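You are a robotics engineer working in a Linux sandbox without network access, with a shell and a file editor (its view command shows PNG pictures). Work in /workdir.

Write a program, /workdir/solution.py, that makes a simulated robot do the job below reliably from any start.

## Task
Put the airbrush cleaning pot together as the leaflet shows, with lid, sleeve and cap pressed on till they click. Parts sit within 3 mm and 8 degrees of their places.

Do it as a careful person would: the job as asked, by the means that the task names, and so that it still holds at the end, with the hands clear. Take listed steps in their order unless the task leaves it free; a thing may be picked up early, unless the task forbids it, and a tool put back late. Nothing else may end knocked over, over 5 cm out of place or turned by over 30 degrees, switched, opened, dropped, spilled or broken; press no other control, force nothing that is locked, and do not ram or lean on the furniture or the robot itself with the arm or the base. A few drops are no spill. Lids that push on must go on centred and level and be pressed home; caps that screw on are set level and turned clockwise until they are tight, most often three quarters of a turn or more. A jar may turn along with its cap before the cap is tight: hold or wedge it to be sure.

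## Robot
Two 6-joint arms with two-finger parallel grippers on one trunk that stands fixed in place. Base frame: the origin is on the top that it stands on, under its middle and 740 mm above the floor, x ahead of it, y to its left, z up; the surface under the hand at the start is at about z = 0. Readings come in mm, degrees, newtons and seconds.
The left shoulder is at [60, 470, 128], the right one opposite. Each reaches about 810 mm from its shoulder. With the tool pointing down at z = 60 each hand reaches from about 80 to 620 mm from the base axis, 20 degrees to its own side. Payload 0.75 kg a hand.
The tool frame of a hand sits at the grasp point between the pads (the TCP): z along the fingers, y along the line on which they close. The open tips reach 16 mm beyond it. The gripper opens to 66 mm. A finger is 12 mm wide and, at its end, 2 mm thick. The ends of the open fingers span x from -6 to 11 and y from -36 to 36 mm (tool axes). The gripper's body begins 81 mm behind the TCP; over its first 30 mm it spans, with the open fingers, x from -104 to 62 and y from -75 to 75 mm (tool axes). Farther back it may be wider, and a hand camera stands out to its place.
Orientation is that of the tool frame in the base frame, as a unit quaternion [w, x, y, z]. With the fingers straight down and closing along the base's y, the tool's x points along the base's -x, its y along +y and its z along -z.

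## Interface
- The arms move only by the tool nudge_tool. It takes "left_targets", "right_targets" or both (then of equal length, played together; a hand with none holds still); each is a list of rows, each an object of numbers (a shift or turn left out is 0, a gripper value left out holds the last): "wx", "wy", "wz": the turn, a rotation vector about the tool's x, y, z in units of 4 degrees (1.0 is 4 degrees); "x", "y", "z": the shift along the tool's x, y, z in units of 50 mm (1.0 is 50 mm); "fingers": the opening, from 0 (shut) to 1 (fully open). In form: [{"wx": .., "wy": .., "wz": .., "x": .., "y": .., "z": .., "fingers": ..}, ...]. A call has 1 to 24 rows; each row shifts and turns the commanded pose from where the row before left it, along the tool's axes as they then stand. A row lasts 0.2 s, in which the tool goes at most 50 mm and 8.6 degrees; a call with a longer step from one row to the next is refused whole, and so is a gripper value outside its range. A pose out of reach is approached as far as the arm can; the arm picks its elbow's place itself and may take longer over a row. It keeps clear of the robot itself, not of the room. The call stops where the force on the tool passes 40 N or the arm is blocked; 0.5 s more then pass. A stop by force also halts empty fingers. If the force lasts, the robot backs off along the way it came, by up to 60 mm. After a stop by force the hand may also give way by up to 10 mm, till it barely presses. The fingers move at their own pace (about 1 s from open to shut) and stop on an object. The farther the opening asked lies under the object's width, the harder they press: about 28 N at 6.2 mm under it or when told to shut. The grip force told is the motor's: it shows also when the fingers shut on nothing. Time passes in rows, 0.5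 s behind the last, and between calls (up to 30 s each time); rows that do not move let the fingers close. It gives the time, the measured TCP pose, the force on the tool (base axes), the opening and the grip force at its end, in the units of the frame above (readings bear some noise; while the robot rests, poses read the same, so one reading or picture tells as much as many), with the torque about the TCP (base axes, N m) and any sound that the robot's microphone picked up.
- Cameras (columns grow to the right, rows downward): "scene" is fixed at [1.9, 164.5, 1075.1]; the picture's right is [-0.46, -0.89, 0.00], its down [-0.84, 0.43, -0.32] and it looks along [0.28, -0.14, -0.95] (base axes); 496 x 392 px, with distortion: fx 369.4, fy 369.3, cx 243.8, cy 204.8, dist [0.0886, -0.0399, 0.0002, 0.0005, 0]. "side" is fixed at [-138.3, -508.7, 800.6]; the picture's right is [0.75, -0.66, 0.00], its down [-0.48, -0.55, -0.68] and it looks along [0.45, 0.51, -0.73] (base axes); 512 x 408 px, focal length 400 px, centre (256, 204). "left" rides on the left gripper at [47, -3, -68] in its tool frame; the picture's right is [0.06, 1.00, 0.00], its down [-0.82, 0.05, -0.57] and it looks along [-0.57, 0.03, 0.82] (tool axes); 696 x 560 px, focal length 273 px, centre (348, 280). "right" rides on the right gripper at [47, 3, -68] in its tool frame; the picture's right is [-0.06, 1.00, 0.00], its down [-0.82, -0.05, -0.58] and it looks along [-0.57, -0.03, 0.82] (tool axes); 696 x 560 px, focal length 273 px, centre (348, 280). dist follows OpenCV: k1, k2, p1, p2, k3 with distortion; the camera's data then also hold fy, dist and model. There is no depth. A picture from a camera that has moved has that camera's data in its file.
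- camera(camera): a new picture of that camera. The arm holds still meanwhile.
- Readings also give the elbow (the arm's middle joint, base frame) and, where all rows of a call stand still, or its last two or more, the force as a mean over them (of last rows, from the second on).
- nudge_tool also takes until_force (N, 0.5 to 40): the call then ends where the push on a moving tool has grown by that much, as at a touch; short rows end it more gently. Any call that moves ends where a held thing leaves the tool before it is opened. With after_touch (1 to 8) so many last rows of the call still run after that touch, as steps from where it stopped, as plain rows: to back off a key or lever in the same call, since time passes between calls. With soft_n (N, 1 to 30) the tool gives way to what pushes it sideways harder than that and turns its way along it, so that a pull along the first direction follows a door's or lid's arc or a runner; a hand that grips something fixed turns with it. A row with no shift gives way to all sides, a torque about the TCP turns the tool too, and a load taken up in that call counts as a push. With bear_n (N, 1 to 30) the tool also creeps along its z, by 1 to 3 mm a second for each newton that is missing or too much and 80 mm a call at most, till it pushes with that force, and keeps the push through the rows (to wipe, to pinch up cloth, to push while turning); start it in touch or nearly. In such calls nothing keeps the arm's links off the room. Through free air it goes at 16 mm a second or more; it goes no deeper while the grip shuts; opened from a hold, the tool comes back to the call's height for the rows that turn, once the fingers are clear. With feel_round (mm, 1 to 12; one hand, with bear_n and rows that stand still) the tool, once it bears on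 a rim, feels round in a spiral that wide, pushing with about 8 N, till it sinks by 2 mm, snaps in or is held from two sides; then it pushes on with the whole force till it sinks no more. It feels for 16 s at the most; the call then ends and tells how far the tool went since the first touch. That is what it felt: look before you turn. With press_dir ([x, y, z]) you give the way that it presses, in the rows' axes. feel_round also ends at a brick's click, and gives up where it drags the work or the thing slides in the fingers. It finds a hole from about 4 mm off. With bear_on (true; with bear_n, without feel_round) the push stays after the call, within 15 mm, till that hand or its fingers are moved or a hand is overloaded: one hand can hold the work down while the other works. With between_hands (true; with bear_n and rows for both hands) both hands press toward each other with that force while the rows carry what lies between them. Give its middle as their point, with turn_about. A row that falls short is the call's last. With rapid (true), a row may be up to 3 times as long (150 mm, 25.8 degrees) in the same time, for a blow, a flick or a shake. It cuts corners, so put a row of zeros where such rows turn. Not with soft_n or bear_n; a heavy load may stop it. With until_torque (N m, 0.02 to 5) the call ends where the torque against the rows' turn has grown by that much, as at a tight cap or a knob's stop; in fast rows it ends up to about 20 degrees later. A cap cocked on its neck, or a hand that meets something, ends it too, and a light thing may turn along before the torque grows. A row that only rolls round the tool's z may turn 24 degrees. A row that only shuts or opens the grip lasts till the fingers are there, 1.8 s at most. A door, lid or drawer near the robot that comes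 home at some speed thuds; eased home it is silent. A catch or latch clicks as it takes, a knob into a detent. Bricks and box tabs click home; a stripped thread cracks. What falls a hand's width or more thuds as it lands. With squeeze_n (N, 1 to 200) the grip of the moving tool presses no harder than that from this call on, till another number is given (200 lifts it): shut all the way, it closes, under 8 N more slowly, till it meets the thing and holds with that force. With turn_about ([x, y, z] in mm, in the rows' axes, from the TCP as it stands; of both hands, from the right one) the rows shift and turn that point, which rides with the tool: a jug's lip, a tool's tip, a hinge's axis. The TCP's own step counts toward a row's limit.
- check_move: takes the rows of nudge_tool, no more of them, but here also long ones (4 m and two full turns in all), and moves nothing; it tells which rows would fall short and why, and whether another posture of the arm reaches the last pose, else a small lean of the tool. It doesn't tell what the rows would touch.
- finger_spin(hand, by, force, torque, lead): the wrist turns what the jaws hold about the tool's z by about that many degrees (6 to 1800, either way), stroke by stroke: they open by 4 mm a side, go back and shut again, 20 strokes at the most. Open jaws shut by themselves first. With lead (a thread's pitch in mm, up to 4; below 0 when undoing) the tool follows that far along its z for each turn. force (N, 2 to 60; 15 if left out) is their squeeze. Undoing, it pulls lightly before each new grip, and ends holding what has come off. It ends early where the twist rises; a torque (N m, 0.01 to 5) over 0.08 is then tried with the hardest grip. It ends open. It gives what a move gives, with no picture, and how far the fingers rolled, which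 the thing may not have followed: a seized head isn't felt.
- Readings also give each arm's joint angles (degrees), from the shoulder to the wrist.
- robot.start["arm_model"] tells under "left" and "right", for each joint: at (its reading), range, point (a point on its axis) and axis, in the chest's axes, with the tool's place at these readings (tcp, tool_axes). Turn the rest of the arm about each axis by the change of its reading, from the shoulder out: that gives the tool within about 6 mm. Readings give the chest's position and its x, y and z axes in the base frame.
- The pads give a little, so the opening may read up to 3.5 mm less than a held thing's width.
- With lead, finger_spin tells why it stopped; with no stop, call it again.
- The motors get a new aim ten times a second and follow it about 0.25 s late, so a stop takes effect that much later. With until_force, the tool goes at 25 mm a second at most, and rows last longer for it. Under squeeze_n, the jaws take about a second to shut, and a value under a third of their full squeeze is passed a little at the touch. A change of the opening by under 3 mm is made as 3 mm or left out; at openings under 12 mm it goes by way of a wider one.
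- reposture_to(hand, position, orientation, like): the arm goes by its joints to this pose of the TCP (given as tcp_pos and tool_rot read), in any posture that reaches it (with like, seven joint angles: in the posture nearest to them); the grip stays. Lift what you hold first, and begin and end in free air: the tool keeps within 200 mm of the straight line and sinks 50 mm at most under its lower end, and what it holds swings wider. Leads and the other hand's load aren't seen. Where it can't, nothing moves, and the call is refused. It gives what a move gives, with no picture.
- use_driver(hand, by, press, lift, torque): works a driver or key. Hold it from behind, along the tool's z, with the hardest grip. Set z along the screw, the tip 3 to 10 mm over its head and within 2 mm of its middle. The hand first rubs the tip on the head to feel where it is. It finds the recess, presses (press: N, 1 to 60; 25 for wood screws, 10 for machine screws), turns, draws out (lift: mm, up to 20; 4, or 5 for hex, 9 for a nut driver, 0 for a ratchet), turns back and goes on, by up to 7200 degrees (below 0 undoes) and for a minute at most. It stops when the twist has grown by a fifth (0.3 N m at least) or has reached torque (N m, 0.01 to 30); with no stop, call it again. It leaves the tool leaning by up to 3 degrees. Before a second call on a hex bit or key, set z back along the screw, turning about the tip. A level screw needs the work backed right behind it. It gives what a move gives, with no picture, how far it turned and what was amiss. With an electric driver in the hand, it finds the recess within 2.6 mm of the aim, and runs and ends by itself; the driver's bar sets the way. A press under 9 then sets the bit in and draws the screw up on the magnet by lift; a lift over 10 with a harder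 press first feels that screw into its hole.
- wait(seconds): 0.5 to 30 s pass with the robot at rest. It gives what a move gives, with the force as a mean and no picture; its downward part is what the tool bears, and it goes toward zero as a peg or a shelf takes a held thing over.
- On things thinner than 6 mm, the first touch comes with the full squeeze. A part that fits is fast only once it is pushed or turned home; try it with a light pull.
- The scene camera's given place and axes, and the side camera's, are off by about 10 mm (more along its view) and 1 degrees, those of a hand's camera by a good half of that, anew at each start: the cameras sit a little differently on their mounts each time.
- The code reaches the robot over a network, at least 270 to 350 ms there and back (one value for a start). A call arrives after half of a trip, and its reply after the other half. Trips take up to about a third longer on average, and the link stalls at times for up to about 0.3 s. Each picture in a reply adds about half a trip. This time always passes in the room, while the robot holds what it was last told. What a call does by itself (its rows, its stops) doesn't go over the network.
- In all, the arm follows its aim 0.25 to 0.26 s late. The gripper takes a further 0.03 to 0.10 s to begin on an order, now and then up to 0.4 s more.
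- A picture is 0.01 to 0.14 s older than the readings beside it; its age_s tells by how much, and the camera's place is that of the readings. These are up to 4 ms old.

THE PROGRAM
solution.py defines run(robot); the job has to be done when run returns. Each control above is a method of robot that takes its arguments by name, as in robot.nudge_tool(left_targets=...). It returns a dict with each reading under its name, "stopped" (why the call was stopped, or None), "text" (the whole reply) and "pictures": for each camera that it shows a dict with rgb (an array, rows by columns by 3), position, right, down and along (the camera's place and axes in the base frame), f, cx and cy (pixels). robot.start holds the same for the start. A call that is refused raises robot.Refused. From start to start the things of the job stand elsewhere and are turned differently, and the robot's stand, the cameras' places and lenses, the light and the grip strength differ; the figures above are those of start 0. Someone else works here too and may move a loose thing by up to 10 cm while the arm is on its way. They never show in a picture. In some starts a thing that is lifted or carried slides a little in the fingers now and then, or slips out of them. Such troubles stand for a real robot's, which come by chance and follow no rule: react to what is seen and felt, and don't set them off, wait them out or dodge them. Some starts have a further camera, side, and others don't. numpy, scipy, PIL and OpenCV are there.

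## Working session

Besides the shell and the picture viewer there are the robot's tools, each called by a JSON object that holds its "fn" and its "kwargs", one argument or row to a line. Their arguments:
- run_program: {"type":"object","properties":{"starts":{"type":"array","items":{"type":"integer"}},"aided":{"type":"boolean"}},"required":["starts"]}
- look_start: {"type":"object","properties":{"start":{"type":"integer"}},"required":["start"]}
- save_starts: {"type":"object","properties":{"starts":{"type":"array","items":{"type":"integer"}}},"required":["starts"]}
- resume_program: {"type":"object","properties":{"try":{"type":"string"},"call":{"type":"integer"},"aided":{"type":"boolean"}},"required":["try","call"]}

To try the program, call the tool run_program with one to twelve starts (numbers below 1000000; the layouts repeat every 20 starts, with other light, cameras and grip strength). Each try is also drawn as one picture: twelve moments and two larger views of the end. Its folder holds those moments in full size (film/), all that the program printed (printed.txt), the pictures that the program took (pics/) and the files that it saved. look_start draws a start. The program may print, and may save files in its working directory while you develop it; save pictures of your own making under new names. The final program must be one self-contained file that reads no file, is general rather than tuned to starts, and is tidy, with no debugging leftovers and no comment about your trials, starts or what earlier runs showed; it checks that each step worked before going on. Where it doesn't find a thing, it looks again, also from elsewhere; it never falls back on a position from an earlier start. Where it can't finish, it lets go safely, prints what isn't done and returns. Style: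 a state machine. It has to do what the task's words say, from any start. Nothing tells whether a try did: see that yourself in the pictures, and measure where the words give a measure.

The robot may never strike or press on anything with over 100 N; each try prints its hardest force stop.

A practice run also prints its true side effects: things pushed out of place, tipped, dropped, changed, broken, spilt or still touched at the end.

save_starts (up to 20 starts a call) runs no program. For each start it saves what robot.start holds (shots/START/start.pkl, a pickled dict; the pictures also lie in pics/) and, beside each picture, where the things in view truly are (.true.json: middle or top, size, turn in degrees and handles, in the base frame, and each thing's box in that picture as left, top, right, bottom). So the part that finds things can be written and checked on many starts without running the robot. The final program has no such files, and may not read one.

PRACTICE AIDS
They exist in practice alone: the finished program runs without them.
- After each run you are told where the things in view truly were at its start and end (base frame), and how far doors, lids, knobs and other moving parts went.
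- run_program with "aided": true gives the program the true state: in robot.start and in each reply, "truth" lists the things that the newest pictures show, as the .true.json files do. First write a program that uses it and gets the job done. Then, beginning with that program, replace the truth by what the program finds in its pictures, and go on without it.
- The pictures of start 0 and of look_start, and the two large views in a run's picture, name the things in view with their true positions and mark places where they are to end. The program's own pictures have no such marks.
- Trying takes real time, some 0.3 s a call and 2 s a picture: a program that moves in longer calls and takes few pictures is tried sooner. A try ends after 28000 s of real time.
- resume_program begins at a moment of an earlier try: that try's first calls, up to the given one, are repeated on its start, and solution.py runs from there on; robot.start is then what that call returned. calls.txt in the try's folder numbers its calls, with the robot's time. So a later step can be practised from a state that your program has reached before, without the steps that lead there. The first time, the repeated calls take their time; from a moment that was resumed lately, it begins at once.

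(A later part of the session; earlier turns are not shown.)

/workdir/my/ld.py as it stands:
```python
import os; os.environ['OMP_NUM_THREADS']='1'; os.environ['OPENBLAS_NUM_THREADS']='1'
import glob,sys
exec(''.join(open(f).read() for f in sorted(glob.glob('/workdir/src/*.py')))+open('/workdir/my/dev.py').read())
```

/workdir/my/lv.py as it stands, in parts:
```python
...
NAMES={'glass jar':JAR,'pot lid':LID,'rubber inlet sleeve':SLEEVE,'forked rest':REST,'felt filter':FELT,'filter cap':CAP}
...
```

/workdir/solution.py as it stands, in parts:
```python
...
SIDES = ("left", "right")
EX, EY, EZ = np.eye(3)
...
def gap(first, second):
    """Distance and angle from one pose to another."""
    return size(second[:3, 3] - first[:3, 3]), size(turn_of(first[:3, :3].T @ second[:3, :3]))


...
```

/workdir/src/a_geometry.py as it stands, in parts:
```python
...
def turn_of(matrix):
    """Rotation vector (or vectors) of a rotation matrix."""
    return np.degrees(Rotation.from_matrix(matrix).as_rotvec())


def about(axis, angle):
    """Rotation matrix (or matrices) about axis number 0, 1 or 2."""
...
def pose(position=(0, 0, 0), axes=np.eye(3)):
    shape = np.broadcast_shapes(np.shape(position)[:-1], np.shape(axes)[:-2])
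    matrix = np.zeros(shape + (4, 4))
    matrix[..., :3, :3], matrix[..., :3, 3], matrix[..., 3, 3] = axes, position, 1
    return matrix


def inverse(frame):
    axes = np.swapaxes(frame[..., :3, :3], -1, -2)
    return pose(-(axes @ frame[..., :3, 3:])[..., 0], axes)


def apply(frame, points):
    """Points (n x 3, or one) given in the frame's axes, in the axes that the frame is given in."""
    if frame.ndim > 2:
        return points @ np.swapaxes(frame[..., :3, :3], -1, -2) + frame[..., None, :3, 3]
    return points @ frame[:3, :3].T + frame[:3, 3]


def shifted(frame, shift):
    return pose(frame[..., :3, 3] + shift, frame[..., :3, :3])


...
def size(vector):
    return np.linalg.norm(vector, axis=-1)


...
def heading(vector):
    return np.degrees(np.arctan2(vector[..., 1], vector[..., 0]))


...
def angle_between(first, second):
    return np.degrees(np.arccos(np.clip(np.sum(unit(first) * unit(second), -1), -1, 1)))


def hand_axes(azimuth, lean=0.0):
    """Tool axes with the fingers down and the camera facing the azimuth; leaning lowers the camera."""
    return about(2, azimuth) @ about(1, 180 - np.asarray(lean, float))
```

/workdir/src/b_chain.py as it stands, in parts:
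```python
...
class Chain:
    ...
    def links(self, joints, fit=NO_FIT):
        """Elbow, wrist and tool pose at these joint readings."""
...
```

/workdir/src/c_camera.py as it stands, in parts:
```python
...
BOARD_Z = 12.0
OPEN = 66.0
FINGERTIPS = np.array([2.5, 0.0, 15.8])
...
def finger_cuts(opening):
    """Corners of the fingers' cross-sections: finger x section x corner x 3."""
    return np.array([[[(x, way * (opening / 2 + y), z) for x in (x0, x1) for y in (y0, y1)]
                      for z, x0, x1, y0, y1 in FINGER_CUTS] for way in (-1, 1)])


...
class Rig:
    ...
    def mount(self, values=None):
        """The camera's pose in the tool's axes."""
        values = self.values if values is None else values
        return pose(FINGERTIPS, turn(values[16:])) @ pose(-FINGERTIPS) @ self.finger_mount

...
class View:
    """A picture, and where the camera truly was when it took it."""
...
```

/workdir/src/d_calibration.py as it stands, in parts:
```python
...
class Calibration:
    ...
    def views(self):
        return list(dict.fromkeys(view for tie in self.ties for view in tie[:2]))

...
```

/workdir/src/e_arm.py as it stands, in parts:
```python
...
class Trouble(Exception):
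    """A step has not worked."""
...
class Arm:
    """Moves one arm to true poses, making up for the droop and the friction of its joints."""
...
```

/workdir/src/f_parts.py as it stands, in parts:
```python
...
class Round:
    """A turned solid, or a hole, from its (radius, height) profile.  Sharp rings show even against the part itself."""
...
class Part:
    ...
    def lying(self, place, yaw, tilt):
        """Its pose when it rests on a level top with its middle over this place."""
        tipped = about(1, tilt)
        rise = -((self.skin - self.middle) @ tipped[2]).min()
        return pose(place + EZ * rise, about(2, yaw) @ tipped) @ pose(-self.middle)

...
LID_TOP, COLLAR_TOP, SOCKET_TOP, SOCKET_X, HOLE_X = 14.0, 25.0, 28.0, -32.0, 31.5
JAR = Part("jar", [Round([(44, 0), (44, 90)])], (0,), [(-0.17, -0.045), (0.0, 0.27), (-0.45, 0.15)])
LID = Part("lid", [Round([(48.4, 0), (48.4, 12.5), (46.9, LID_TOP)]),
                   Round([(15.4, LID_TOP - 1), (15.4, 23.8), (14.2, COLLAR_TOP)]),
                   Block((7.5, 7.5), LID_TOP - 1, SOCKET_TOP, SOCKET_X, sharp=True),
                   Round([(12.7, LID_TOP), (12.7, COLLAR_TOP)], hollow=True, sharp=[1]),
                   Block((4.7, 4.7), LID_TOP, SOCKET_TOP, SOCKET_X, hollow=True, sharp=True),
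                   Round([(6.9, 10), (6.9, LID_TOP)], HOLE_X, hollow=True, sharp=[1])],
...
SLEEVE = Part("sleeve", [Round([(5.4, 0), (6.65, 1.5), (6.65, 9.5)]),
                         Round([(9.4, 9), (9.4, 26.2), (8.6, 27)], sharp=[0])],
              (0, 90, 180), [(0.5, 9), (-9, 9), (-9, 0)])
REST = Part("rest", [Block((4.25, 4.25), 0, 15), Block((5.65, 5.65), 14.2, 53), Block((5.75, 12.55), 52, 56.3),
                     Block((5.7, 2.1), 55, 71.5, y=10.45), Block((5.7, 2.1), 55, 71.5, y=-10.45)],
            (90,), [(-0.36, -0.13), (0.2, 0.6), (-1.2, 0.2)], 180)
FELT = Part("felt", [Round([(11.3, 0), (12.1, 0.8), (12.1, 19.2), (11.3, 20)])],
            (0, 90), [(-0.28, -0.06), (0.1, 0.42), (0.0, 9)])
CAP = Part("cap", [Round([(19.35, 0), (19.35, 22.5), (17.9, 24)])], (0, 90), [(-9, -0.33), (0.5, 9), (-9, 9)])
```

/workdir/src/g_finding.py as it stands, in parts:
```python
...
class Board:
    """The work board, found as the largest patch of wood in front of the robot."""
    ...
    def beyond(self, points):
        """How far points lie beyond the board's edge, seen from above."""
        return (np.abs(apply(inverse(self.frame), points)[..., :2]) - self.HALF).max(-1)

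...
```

View /workdir/pics/g1.png

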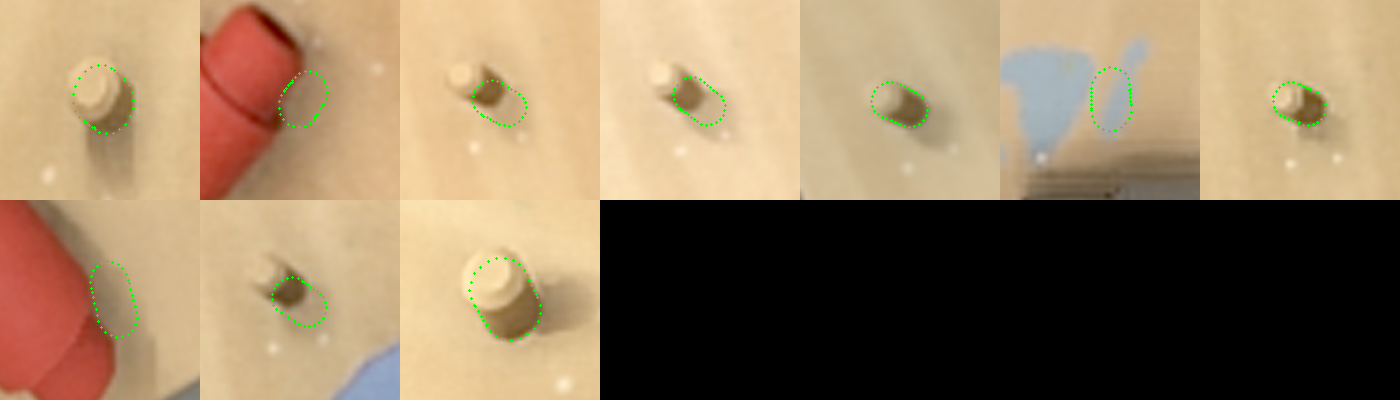

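```bash
cd /workdir && cat > src/h_planning.py <<'EOF'
# ---------------------------------------------------------------------------- planning

def hand_points(rig, opening):
    """Points on the hand in tool axes, and the room that each one needs round it."""
    cuts = finger_cuts(opening)
    fingers = np.concatenate([np.linspace(cuts[:, index], cuts[:, index + 1], count, endpoint=False)
                              for index, count in enumerate((7, 2, 2, 2))])
    fingers = np.concatenate([fingers, (fingers[..., :2, :] + fingers[..., 2:, :]) / 2], -2).reshape(-1, 3)
    camera = rig.mount()[:3, 3]
    boxes = [((-30, 20, 4), (-76, 76, 11), (-100, -74, 2)),
             ((-112, -30, 5), (-25, 25, 4), (-138, -92, 2)),
             ((camera[0] - 9, camera[0] + 9, 2), (camera[1] - 9, camera[1] + 9, 2), (camera[2] - 16, camera[2] + 2, 2)),
             ((20, 62, 3), (-12, 12, 2), (-111, -84, 2)),
             ((-35, 35, 2), (-30, 30, 2), (-225, -115, 5))]
    points = np.vstack([fingers] + [list(itertools.product(*(np.linspace(*span) for span in box))) for box in boxes])
    return points, 1.2 + 0.055 * (FINGERTIPS[2] - points[:, 2])


def strain(chain, joints):
    """How awkward postures are: near a joint's end, stretched out, or with the wrist straight."""
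    margin = np.minimum(joints - chain.low, chain.high - joints).min(-1)
    bend, wrist = joints[..., 2] - chain.crook, joints[..., 4]
    cost = (np.maximum(60 - bend, 0) / 18) ** 2 + (np.maximum(36 - wrist, 0) / 11) ** 2
    cost += (np.maximum(25 - margin, 0) / 12) ** 2 + (joints[..., 3] / 90) ** 2 + (joints[..., 5] / 200) ** 2
    return np.where((margin > 6) & (bend > 22) & (wrist > 14) & (np.abs(joints[..., 3]) < 135), cost, np.inf)


class Room:
    """All that the arms have to keep clear of."""

    BOARD_PEG = Round([(6, 0), (6, 11)])

    def __init__(self, board, arms):
        self.board, self.arms, self.places = board, arms, {}

    def others(self, *without):
        """The opaque parts, with their poses."""
        return [(part, place) for part, place in self.places.items() if part not in without + (JAR,)]

    def distance(self, points, arm, without=()):
        """About how far points are from the top, the leaflet, the trunk, the parts and the other arm."""
        local = apply(inverse(self.board.frame), points)
        distance = np.min([points[:, 2] - BOARD_Z * (self.board.beyond(points) < 10),
                           self.BOARD_PEG.distance(local - (-69, -130, 0)),
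                           166 + 0.2 * points[:, 2] - local[:, 0],
                           np.hypot(points[:, 0], points[:, 1]) - 80], 0)
        for part, place in self.places.items():
            if part not in without:
                near = np.abs(points - apply(place, part.middle)).max(1) < part.radius + part.height / 2 + 40
                distance[near] = np.minimum(distance[near], part.distance(apply(inverse(place), points[near])))
        other = self.arms[1 - self.arms.index(arm)]
        elbow, wrist, tool = other.chain.links(other.joints)
        balls = [(apply(tool, EZ * -15), 55), (apply(tool, np.array([-15, 0, -100])), 115)]
        for centre, radius in balls + [(centre, 65) for centre in np.linspace(wrist, elbow, 4)]:
            distance = np.minimum(distance, size(points - centre) - radius)
        return distance

    def clearance(self, arm, joints, opening, without=(), load=None):
        """The room to spare in each of these postures; load is a part with its pose in the hand."""
        points, room = hand_points(arm.rig, opening)
        if load:
            carried = apply(load[1], load[0].skin[::3])
            points, room = np.vstack([points, carried]), np.r_[room, np.full(len(carried), 6.0)]
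        elbow, wrist, _ = arm.chain.links(joints, arm.rig.values[:13])
        points = np.concatenate([apply(arm.rig.tool(joints), points), np.linspace(wrist, elbow, 6, axis=1)], 1)
        distance = self.distance(points.reshape(-1, 3), arm, without).reshape(points.shape[:2])
        return (distance - np.r_[room, np.full(6, 50)]).min(1)

    def costs(self, arm, tools, opening, without=()):
        """How ill each pose suits the arm; infinite if it is out of reach or touches something."""
        joints = arm.rig.joints(tools)
        costs = strain(arm.chain, joints)
        corners = apply(tools, hand_points(arm.rig, opening)[0][::9])
        costs[corners[..., 2].min(-1) < 1] = np.inf
        open_ = np.isfinite(costs)
        if open_.any():
            spare = self.clearance(arm, joints[open_], opening, without)
            costs[open_] += np.where(spare > 0, 1.5 / (1 + spare), np.inf)
        return costs

    def route(self, arm, target, load=None):
        """Joint readings that lead to a pose: straight if the way is free, else up, across and down."""
        start, opening = arm.tool, arm.opening
        ends = self.clearance(arm, np.array([arm.joints, arm.rig.joints(target)]), opening, load=load)
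        best, best_spare = None, -np.inf
        for rise in (0, 25, 60, 110, 170):
            level = max(start[2, 3], target[2, 3]) + rise - 25
            legs = [arm.rig.joints(shifted(end, np.linspace(0, max(level - end[2, 3], 0) * (rise > 0), 9)[:, None] * EZ))
                    for end in (start, target)]
            count = 3 + int(np.abs(legs[0][-1] - legs[1][-1]).max() / 2.5 + gap(start, target)[0] / 25)
            across = np.linspace(legs[0][-1], legs[1][-1], count)
            spares = [self.clearance(arm, leg, opening, load=load) for leg in (legs[0], across, legs[1])]
            wanted = np.minimum(np.interp(np.arange(count), (0, 3, count - 4, count - 1), (ends[0], 8, 8, ends[1])), 8)
            spare = min(spares[0].min() - min(ends[0], 2), (spares[1] - wanted).min(), spares[2].min() - min(ends[1], 2))
            if spare > best_spare:
                best, best_spare = [legs[0][4], legs[0][8], legs[1][8], legs[1][4], legs[1][0]], spare
            if spare > -1:
                break
        if best_spare < -6:
            raise Trouble(f"the {arm.side} arm has no free way")
        return [joints for joints, last in zip(best, [arm.joints] + best) if np.abs(joints - last).max() > 0.01]

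    def viewpoint(self, arms, point, distance, lean=0.0, unlike=(), avoid=()):
        """An arm and a pose from which its camera shows a point well, from another side than the given views."""
        azimuths, leans = np.meshgrid(np.arange(0, 360, 15), np.arange(-30, 60, 10))
        aimed = pose(point, hand_axes(azimuths.ravel(), leans.ravel()))
        options = []
        for arm, farther in itertools.product(arms, (0, 40)):
            tools = aimed @ pose((-8, 0, 68 - distance - farther))
            eyes = (tools @ arm.rig.mount())[:, :3, 3]
            costs = self.costs(arm, tools, OPEN + 24) + ((leans.ravel() - lean) / 20) ** 2 + farther / 30
            costs += np.abs(arm.rig.joints(tools) - arm.joints).max(1) / 150
            for view in unlike:
                costs += 4 * np.maximum(1 - angle_between(eyes - point, view.camera[:3, 3] - point) / 50, 0)
            lines = np.linspace(point, eyes, 25, axis=1)[:, 4:]
            for part, place in self.places.items():
                costs += 6 * (part.distance(apply(inverse(place), lines)).min(1) < 4) * (part not in avoid)
            options.append((costs.min(), arm, tools[costs.argmin()]))
        cost, arm, tool = min(options, key=lambda option: option[0])
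        if np.isinf(cost):
            raise Trouble("no arm can look there")
        return arm, tool


class Handling:
    """How a part is held, and how it goes into its seat."""

    def __init__(self, base, seat, entry, height, width, squeeze, clicks):
        """The part comes to sit at seat in its base's axes, and meets it entry above that.

        The fingers take it by its axis at the given height, where it is so wide.
        """
        self.base, self.seat, self.entry = base, np.array(seat, float), entry
        self.height, self.width, self.squeeze, self.clicks = height, width, squeeze, clicks
        self.opening = width + 13

    def grasp(self, azimuth, lean, depth):
        """The tool's pose in the part's axes, with the fingertips that far past the axis."""
        return pose(EZ * self.height, hand_axes(azimuth, lean)) @ pose(np.multiply.outer(depth, EZ) - FINGERTIPS)


STEPS = {LID: Handling(JAR, (0, 0, 81), 9, 20.5, 30.8, 28, True),
         SLEEVE: Handling(LID, (HOLE_X, 0, LID_TOP - 9), 9, 18, 18.8, 20, True),
         REST: Handling(LID, (SOCKET_X, 0, LID_TOP), 14, 31, 11.4, 28, False),
         FELT: Handling(LID, (0, 0, LID_TOP), 11, 15, 24.2, 10, False),
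         CAP: Handling(LID, (0, 0, LID_TOP), 11, 14, 38.7, 24, True)}


class Plan:
    """The arm that takes a part from one pose to another, with its grasp and the tool's pose at the goal."""

    LEANS = np.array([0, 10, 20, 28, 35, 42, 48, 54, 60, 66, -12, -25, -50, -58])
    DEPTHS = np.array([5, 2.5, 0.5, -1.5])

    def __init__(self, room, part, place, goals, extra=0.0, shunned=()):
        """Goals are poses of the part that would all do, each at its extra cost."""
        step, self.cost = STEPS[part], np.inf
        azimuths = np.arange(0, 360, 180 if part is REST else 10)
        for arm, (index, lean) in itertools.product(room.arms, enumerate(self.LEANS)):
            for depth in self.DEPTHS:
                grasps = step.grasp(azimuths, lean, depth)
                picks = place @ grasps
                costs = (picks[:, 2, 1] / 0.12) ** 2 + (lean / 40) ** 2 + (lean < 0) + (5 - depth) / 3
                costs[(picks[:, 2, 2] > -0.6) | (costs > self.cost)] = np.inf
                for side, tool in shunned:
                    costs += 3 * (side == arm.side) * (size(turn_of(picks[:, :3, :3] @ tool[:3, :3].T)) < 25)
                useful = np.flatnonzero(np.isfinite(costs))
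                if not len(useful):
                    break
                costs = costs[useful] + room.costs(arm, picks[useful], step.opening)
                if np.isinf(costs.min()):
                    continue
                for grasp, cost in self.choices(part, grasps[useful], costs):
                    puts = goals @ grasp
                    total = cost + extra + room.costs(arm, puts, step.width + 10, (part,))
                    if total.min() < self.cost:
                        self.cost, self.arm, self.grasp, self.goal = total.min(), arm, grasp, goals[total.argmin()]
                break

    @staticmethod
    def choices(part, grasps, costs):
        """The grasps worth trying at the goal: for a round part one is as good there as another."""
        order = np.argsort(costs)[:12 if part.symmetry else 1]
        return [(grasps[index], costs[index]) for index in order if np.isfinite(costs[index])]


EOF
cat > my/p1.py <<'EOF'
exec(open('/workdir/my/lv.py').read())
import json
class FakeLink:
    def __init__(s,st): s.reply=dict(st)
def setq(arm,T):
    r=arm.link.reply; r[arm.side+'_tcp_pos']=T[:3,3]; x,y,z,w=Rotation.from_matrix(T[:3,:3]).as_quat(); r[arm.side+'_tool_rot']=[w,x,y,z]
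def scene(s):
    st=pickle.load(open(f'shots/{s}/start.pkl','rb')); T={}
    for f in glob.glob(f'shots/{s}/pics/*.true.json'):
        t=json.load(open(f)); t=t['things'] if isinstance(t,dict) else t
        T|={x['name']:x for x in t}
    link=FakeLink(st); arms=[Arm(link,h) for h in SIDES]
    for a,sg in zip(arms,(1,-1)): setq(a,pose([260,400*sg,260],hand_axes(-20*sg)))
    B=Board([View(st['pictures']['scene'])])
    if 'work board' in T: B.middle=np.array(T['work board']['centre']); B.frame=pose(B.middle,about(2,T['work board']['yaw']+90))
    room=Room(B,arms)
    for n,p in NAMES.items():
        t=T[n]; room.places[p]=p.lying(np.r_[t['centre'][:2],12],t['yaw']-90*(p is SLEEVE),t['tilt'])
    return room
def desc(a,T):
    q=a.rig.joints(T); return 'lean%3.0f bend%3.0f q4%5.0f q5%4.0f q6%5.0f'%(np.degrees(np.arccos(-T[2,2])),q[2]-11,q[3],q[4],q[5])
if __name__=='__main__':
  for s in range(20):
    try: room=scene(s)
    except KeyError as e: print(s,e); continue
    print(s)
    for p,step in STEPS.items():
        t0=time.time(); base=room.places[step.base]
        if p is LID: goals=pose(base[:3,3]+step.seat,about(2,np.array([-90,-80,-70,-60.])))
        else: goals=base@pose(step.seat,about(2,np.arange(0,360,p.symmetry or 10.)))
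        P=Plan(room,p,room.places[p],goals)
        if np.isinf(P.cost): print('   ',p.name,'NONE'); room.places[p]=goals[0]; continue
        print('    %6s %5s %.1f'%(p.name,P.arm.side,P.cost),desc(P.arm,room.places[p]@P.grasp),'|',desc(P.arm,P.goal@P.grasp),'yaw %.0f t %.1f'%(heading(P.goal[:3,0]),time.time()-t0))
        room.places[p]=P.goal
EOF
python my/p1.py
```

```text
0
       lid  left 1.8 lean 10 bend110 q4   -8 q5  45 q6   38 | lean 10 bend 53 q4    1 q5  74 q6   -6 yaw -90 t 0.3
    sleeve right 3.4 lean 42 bend108 q4   -0 q5  85 q6   -0 | lean 48 bend 88 q4   54 q5  63 q6 -103 yaw 120 t 0.1
      rest  left 5.4 lean 36 bend130 q4   49 q5  51 q6   52 | lean 54 bend100 q4  -69 q5  33 q6   90 yaw -90 t 0.1
      felt right 1.3 lean 10 bend 89 q4    6 q5  51 q6  -33 | lean 10 bend 65 q4    3 q5  71 q6  -19 yaw -40 t 0.3
       cap  left 0.7 lean 20 bend 92 q4    7 q5  37 q6  -18 | lean 20 bend 65 q4   -7 q5  60 q6   19 yaw 30 t 0.2
1
       lid  left 1.5 lean  0 bend 91 q4   -0 q5  60 q6    2 | lean  0 bend 58 q4    0 q5  83 q6  -11 yaw -90 t 0.2
    sleeve right 4.4 lean 42 bend136 q4  -84 q5  32 q6  -54 | lean 48 bend 66 q4   51 q5  73 q6 -100 yaw 130 t 0.1
      rest  left 5.5 lean 36 bend127 q4   55 q5  44 q6   61 | lean 54 bend108 q4  -71 q5  38 q6   98 yaw -90 t 0.1
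      felt right 1.4 lean 20 bend 95 q4   -2 q5  36 q6    5 | lean 20 bend 59 q4    2 q5  62 q6   -6 yaw -150 t 0.3
       cap  left 0.5 lean 10 bend 63 q4    3 q5  60 q6  -19 | lean 10 bend 68 q4   -5 q5  71 q6   32 yaw -100 t 0.1
2
       lid  left 1.7 lean 10 bend114 q4   -1 q5  43 q6    6 | lean 10 bend 55 q4   -0 q5  74 q6    1 yaw -70 t 0.3
    sleeve right 3.6 lean 42 bend 57 q4   -8 q5 107 q6  -11 | lean 48 bend 89 q4   56 q5  38 q6  -82 yaw 90 t 0.1
      rest  left 8.8 lean 36 bend131 q4   46 q5  54 q6   48 | lean 54 bend107 q4  -68 q5  15 q6   78 yaw -70 t 0.1
      felt right 1.4 lean 20 bend 96 q4    2 q5  36 q6   -5 | lean 20 bend 61 q4    4 q5  61 q6  -12 yaw -90 t 0.2
       cap  left 0.8 lean 20 bend100 q4   19 q5  39 q6  -50 | lean 20 bend 68 q4   -5 q5  59 q6   14 yaw -10 t 0.1
3
       lid  left 2.4 lean 10 bend 86 q4   10 q5  65 q6 -114 | lean 10 bend 49 q4   -7 q5  79 q6   46 yaw -60 t 0.4
    sleeve right 3.8 lean 42 bend140 q4  -62 q5  49 q6  -45 | lean 48 bend 85 q4   55 q5  40 q6  -81 yaw 90 t 0.1
    rest NONE
      felt  left 1.5 lean 10 bend114 q4   -0 q5  41 q6    2 | lean 10 bend 52 q4   -0 q5  76 q6    2 yaw 30 t 0.2
       cap right 1.0 lean 20 bend108 q4   18 q5  35 q6  -44 | lean 20 bend 55 q4   12 q5  67 q6  -38 yaw -30 t 0.1
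4
       lid  left 1.7 lean 10 bend111 q4    9 q5  46 q6  -49 | lean 10 bend 61 q4   -6 q5  73 q6   35 yaw -60 t 0.2
    sleeve NONE
      rest  left 10.3 lean 40 bend137 q4   49 q5  57 q6 -138 | lean 50 bend109 q4   46 q5  14 q6  126 yaw -60 t 0.0
      felt right 1.3 lean 10 bend105 q4    1 q5  44 q6   -6 | lean 10 bend 63 q4    7 q5  74 q6  -47 yaw 180 t 0.2
       cap right 0.6 lean 10 bend 87 q4   -1 q5  50 q6    3 | lean 10 bend 64 q4    7 q5  74 q6  -47 yaw -120 t 0.1
5
       lid right 2.0 lean 20 bend 57 q4   -6 q5  54 q6   18 | lean 20 bend100 q4    9 q5  49 q6  -24 yaw -90 t 0.4
    sleeve right 0.7 lean  0 bend105 q4    0 q5  55 q6  -50 | lean  0 bend 87 q4    0 q5  73 q6  -39 yaw 140 t 0.1
      rest  left 5.7 lean 36 bend130 q4   47 q5  53 q6   50 | lean 54 bend 46 q4  -43 q5  41 q6   56 yaw -90 t 0.1
      felt right 1.6 lean  0 bend 75 q4    0 q5  66 q6  -15 | lean  0 bend 81 q4    0 q5  75 q6  -46 yaw -20 t 0.2
       cap right 0.6 lean 10 bend 57 q4   -0 q5  63 q6    1 | lean 10 bend 89 q4    7 q5  65 q6  -42 yaw -40 t 0.2
6
       lid  left 2.1 lean 10 bend 92 q4   11 q5  56 q6  -73 | lean 10 bend 50 q4   -3 q5  76 q6   17 yaw -60 t 0.3
    sleeve right 4.3 lean 30 bend111 q4  -25 q5  68 q6  -38 | lean 60 bend 67 q4   58 q5  89 q6 -116 yaw 140 t 0.1
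    rest NONE
      felt right 1.5 lean 20 bend 87 q4    0 q5  39 q6   -1 | lean 20 bend 75 q4    8 q5  57 q6  -24 yaw -120 t 0.2
       cap right 0.6 lean 10 bend102 q4    8 q5  47 q6  -38 | lean 10 bend 60 q4    8 q5  76 q6  -52 yaw 80 t 0.2
7
       lid  left 1.7 lean 10 bend109 q4    1 q5  44 q6   -3 | lean 10 bend 55 q4   -1 q5  74 q6    5 yaw -70 t 0.2
    sleeve right 3.6 lean 42 bend116 q4  -42 q5  66 q6  -40 | lean 48 bend 87 q4   48 q5  80 q6 -117 yaw 150 t 0.1
    rest NONE
      felt right 1.4 lean 20 bend 90 q4    1 q5  38 q6   -3 | lean 20 bend 93 q4   -1 q5  51 q6    4 yaw 140 t 0.2
       cap right 0.5 lean 10 bend 59 q4   -1 q5  62 q6    4 | lean 10 bend 82 q4    5 q5  66 q6  -31 yaw 60 t 0.1
8
       lid  left 1.8 lean 10 bend 85 q4   -7 q5  54 q6   37 | lean 10 bend 53 q4    2 q5  75 q6  -12 yaw -90 t 0.2
    sleeve right 3.7 lean 42 bend118 q4   52 q5  58 q6   48 | lean 48 bend 68 q4   50 q5  76 q6 -104 yaw 130 t 0.1
      rest  left 5.5 lean 36 bend133 q4   59 q5  40 q6   62 | lean 54 bend 97 q4  -68 q5  38 q6   93 yaw -90 t 0.1
      felt right 1.5 lean 20 bend103 q4  -11 q5  34 q6   26 | lean 20 bend 66 q4   -0 q5  59 q6    1 yaw -150 t 0.2
       cap right 0.7 lean 10 bend104 q4    0 q5  44 q6   -1 | lean 10 bend 51 q4    4 q5  76 q6  -21 yaw -30 t 0.1
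9
       lid  left 3.0 lean 20 bend 81 q4  -10 q5  80 q6  153 | lean 20 bend 49 q4    3 q5  65 q6   -8 yaw -90 t 0.3
    sleeve right 6.2 lean 48 bend140 q4  116 q5  29 q6   35 | lean 42 bend108 q4   49 q5  39 q6  -80 yaw 90 t 0.1
      rest  left 5.4 lean 36 bend129 q4   47 q5  53 q6   50 | lean 54 bend 89 q4  -63 q5  31 q6   82 yaw -90 t 0.1
      felt right 1.3 lean 10 bend 65 q4   -0 q5  59 q6    2 | lean 10 bend 77 q4    4 q5  67 q6  -23 yaw -40 t 0.2
       cap right 0.4 lean  0 bend112 q4    0 q5  52 q6   -6 | lean  0 bend 67 q4    0 q5  80 q6  -20 yaw 50 t 0.1
10
       lid  left 2.1 lean 20 bend109 q4  -13 q5  34 q6   33 | lean 20 bend 56 q4   -1 q5  62 q6    2 yaw -80 t 0.3
    sleeve right 0.8 lean 10 bend 99 q4    1 q5  46 q6   -4 | lean 10 bend 60 q4    3 q5  72 q6  -18 yaw -170 t 0.1
      rest  left 5.8 lean 36 bend127 q4   54 q5  45 q6   60 | lean 54 bend 94 q4  -65 q5  29 q6   83 yaw -80 t 0.1
      felt  left 1.7 lean 20 bend 79 q4   -8 q5  43 q6   21 | lean 20 bend 52 q4   -9 q5  66 q6   27 yaw -40 t 0.2
       cap right 0.7 lean 20 bend 96 q4    1 q5  35 q6   -2 | lean 20 bend 63 q4   10 q5  62 q6  -30 yaw -170 t 0.2
11
       lid  left 1.5 lean  0 bend105 q4   -0 q5  55 q6   19 | lean  0 bend 58 q4    0 q5  82 q6  -12 yaw -90 t 0.2
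    sleeve right 3.5 lean 42 bend 92 q4  -24 q5  86 q6  -27 | lean 48 bend 90 q4   54 q5  63 q6 -104 yaw 130 t 0.1
      rest  left 6.5 lean 36 bend137 q4   48 q5  52 q6   49 | lean 54 bend114 q4  -75 q5  25 q6   92 yaw -90 t 0.1
      felt right 1.3 lean 10 bend 74 q4    1 q5  55 q6   -5 | lean 10 bend 67 q4    2 q5  70 q6   -9 yaw 10 t 0.2
       cap right 0.5 lean 10 bend113 q4    1 q5  41 q6   -3 | lean 10 bend 67 q4    2 q5  70 q6   -9 yaw 50 t 0.1
12
       lid  left 2.7 lean 20 bend 78 q4   17 q5  76 q6 -131 | lean 20 bend 51 q4   -9 q5  66 q6   27 yaw -60 t 0.4
    sleeve  left 4.0 lean 42 bend 93 q4  -37 q5  77 q6  -43 | lean 48 bend 74 q4   39 q5  28 q6  -51 yaw -50 t 0.1
      rest  left 9.6 lean 40 bend130 q4   49 q5  57 q6 -136 | lean 50 bend 95 q4   34 q5  16 q6  139 yaw -60 t 0.0
      felt right 1.3 lean  0 bend109 q4   -0 q5  53 q6    4 | lean  0 bend 68 q4    0 q5  80 q6  -58 yaw 110 t 0.2
       cap right 0.9 lean 10 bend 67 q4   10 q5  70 q6 -105 | lean 10 bend 75 q4    8 q5  71 q6  -54 yaw -110 t 0.2
13
       lid right 2.0 lean 10 bend 51 q4   -3 q5  67 q6   15 | lean 10 bend 88 q4   10 q5  69 q6  -71 yaw -90 t 0.4
    sleeve right 5.0 lean 40 bend105 q4  -41 q5  68 q6  133 | lean 50 bend107 q4   55 q5  69 q6   62 yaw 130 t 0.1
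      rest  left 6.8 lean 36 bend123 q4   43 q5  57 q6   49 | lean 54 bend 93 q4  -61 q5  22 q6   74 yaw -90 t 0.1
      felt right 1.3 lean  0 bend 98 q4   -0 q5  56 q6   30 | lean  0 bend 82 q4    0 q5  75 q6  -23 yaw 120 t 0.2
       cap right 0.4 lean  0 bend 67 q4    0 q5  69 q6   -6 | lean  0 bend 83 q4    0 q5  75 q6  -23 yaw 110 t 0.1
14
       lid right 2.3 lean 20 bend 49 q4   -0 q5  56 q6    0 | lean 20 bend 92 q4    8 q5  51 q6  -22 yaw -90 t 0.4
    sleeve right 9.5 lean 24 bend119 q4   -7 q5  22 q6 -168 | lean 66 bend 98 q4   68 q5  79 q6 -127 yaw 120 t 0.1
      rest  left 5.2 lean 36 bend120 q4   48 q5  53 q6   55 | lean 54 bend 78 q4  -58 q5  33 q6   75 yaw -90 t 0.1
      felt right 1.3 lean 10 bend 57 q4   -2 q5  63 q6   10 | lean 10 bend 81 q4    5 q5  66 q6  -29 yaw 60 t 0.2
       cap right 0.5 lean  0 bend 89 q4    0 q5  59 q6  -32 | lean  0 bend 71 q4    0 q5  78 q6  -25 yaw -80 t 0.1
15
       lid right 3.6 lean 35 bend 52 q4   28 q5  46 q6  -51 | lean 35 bend 55 q4  -34 q5  88 q6  105 yaw -60 t 0.3
    sleeve right 7.6 lean 37 bend104 q4  -56 q5  33 q6  -71 | lean 54 bend101 q4   72 q5  41 q6 -102 yaw 90 t 0.1
      rest  left 8.5 lean 36 bend125 q4   49 q5  51 q6   55 | lean 54 bend 77 q4   -3 q5  14 q6    3 yaw -60 t 0.0
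      felt right 1.4 lean 10 bend 83 q4   -1 q5  52 q6    5 | lean 10 bend 59 q4    9 q5  79 q6  -67 yaw -40 t 0.2
       cap right 0.6 lean 10 bend113 q4   -0 q5  41 q6    0 | lean 10 bend 59 q4    9 q5  78 q6  -67 yaw -130 t 0.1
16
       lid  left 2.0 lean 20 bend112 q4  -15 q5  34 q6   36 | lean 20 bend 62 q4   -0 q5  60 q6    0 yaw -90 t 0.3
    sleeve right 4.5 lean 30 bend106 q4  -12 q5  76 q6  -17 | lean 60 bend 95 q4   77 q5  51 q6 -112 yaw 100 t 0.1
      rest  left 5.3 lean 36 bend135 q4   49 q5  51 q6   50 | lean 54 bend 94 q4  -66 q5  39 q6   91 yaw -90 t 0.1
      felt right 1.5 lean 10 bend101 q4   -0 q5  45 q6    2 | lean 10 bend 52 q4    4 q5  77 q6  -23 yaw -130 t 0.2
       cap right 0.7 lean 10 bend108 q4   -0 q5  43 q6    1 | lean 10 bend 52 q4    4 q5  76 q6  -23 yaw -140 t 0.1
17
       lid  left 3.7 lean 35 bend108 q4   49 q5  43 q6 -100 | lean 35 bend 49 q4    4 q5  48 q6   -6 yaw -80 t 0.3
    sleeve right 5.1 lean 24 bend 76 q4   -1 q5  86 q6   -3 | lean 66 bend 87 q4   82 q5  55 q6 -116 yaw 90 t 0.1
      rest  left 5.2 lean 36 bend131 q4   56 q5  44 q6   59 | lean 54 bend 71 q4  -55 q5  36 q6   73 yaw -80 t 0.1
      felt right 1.5 lean 20 bend 93 q4   -1 q5  37 q6    3 | lean 20 bend 56 q4    5 q5  63 q6  -16 yaw 50 t 0.2
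       cap right 0.8 lean 20 bend 92 q4   -3 q5  37 q6    7 | lean 20 bend 55 q4    9 q5  65 q6  -28 yaw -60 t 0.1
18
       lid  left 3.3 lean 28 bend102 q4   32 q5  35 q6  -65 | lean 28 bend 45 q4   -4 q5  58 q6    9 yaw -60 t 0.3
    sleeve right 1.3 lean 20 bend106 q4  -15 q5  35 q6   38 | lean 20 bend 54 q4   13 q5  67 q6  -41 yaw -140 t 0.1
      rest  left 9.0 lean 40 bend129 q4   64 q5  42 q6 -123 | lean 50 bend 83 q4  -23 q5  19 q6 -152 yaw -60 t 0.0
      felt right 1.8 lean 20 bend 99 q4   -7 q5  35 q6   17 | lean 20 bend 50 q4   12 q5  69 q6  -37 yaw -120 t 0.1
       cap right 1.4 lean 20 bend103 q4   11 q5  34 q6  -27 | lean 20 bend 47 q4   15 q5  73 q6  -48 yaw 100 t 0.2
19
       lid right 3.1 lean 28 bend 48 q4    2 q5  47 q6   -3 | lean 28 bend 93 q4  -30 q5  70 q6  101 yaw -60 t 0.3
    sleeve right 3.4 lean 42 bend112 q4   -2 q5  83 q6   -2 | lean 48 bend 81 q4  -40 q5  94 q6  129 yaw -60 t 0.1
      rest  left 5.8 lean 36 bend130 q4   45 q5  55 q6   48 | lean 54 bend 58 q4   21 q5  24 q6  -25 yaw -60 t 0.1
      felt right 1.4 lean 10 bend 59 q4    0 q5  62 q6   -2 | lean 10 bend 90 q4   10 q5  69 q6  -72 yaw -160 t 0.2
       cap right 0.5 lean  0 bend 72 q4    0 q5  66 q6   -1 | lean  0 bend 86 q4    0 q5  74 q6  -64 yaw 80 t 0.2
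```

```bash
cd /workdir && cat my/e3.py; ls runs/005_start10; cat runs/005_start10/printed.txt | head -120
```

```text
def run(robot):
    b=Dev(robot)
    b.go('right',pose([280,-400,280],hand_axes(0)))
    h='left'; b.go(h,pose([300,60,170],hand_axes(-50,15)))
    d=np.array([.18,.9,.42,.13,.22,.22])
    for j in range(5):
        e=np.eye(6)[j]; st=max(d[j]/2,.1)
        b.goq(h,b.qc[h]+e*2,tag='pre')
        for k in [1]*2+[-1]*9+[1]*9: b.goq(h,b.qc[h]+e*k*st,still=0,tag='j%d'%j)
        for k in range(2): b.goq(h,b.qc[h],still=4,tag='j%d'%j)
    b.go('left',pose([300,120,200],hand_axes(0)))
    b.go('right',pose([280,-170,230],hand_axes(90,52)))
    b.shot('right','side66'); b.grip('left',20); b.shot('right','side20')
    b.go('left',pose([300,120,200],hand_axes(-90))); b.shot('right','back20'); b.grip('left',66); b.shot('right','back66')
    b.shot('left','other')
    b.save()
calls.txt
film
film.png
log.pkl
pics
printed.txt
solution.py
```

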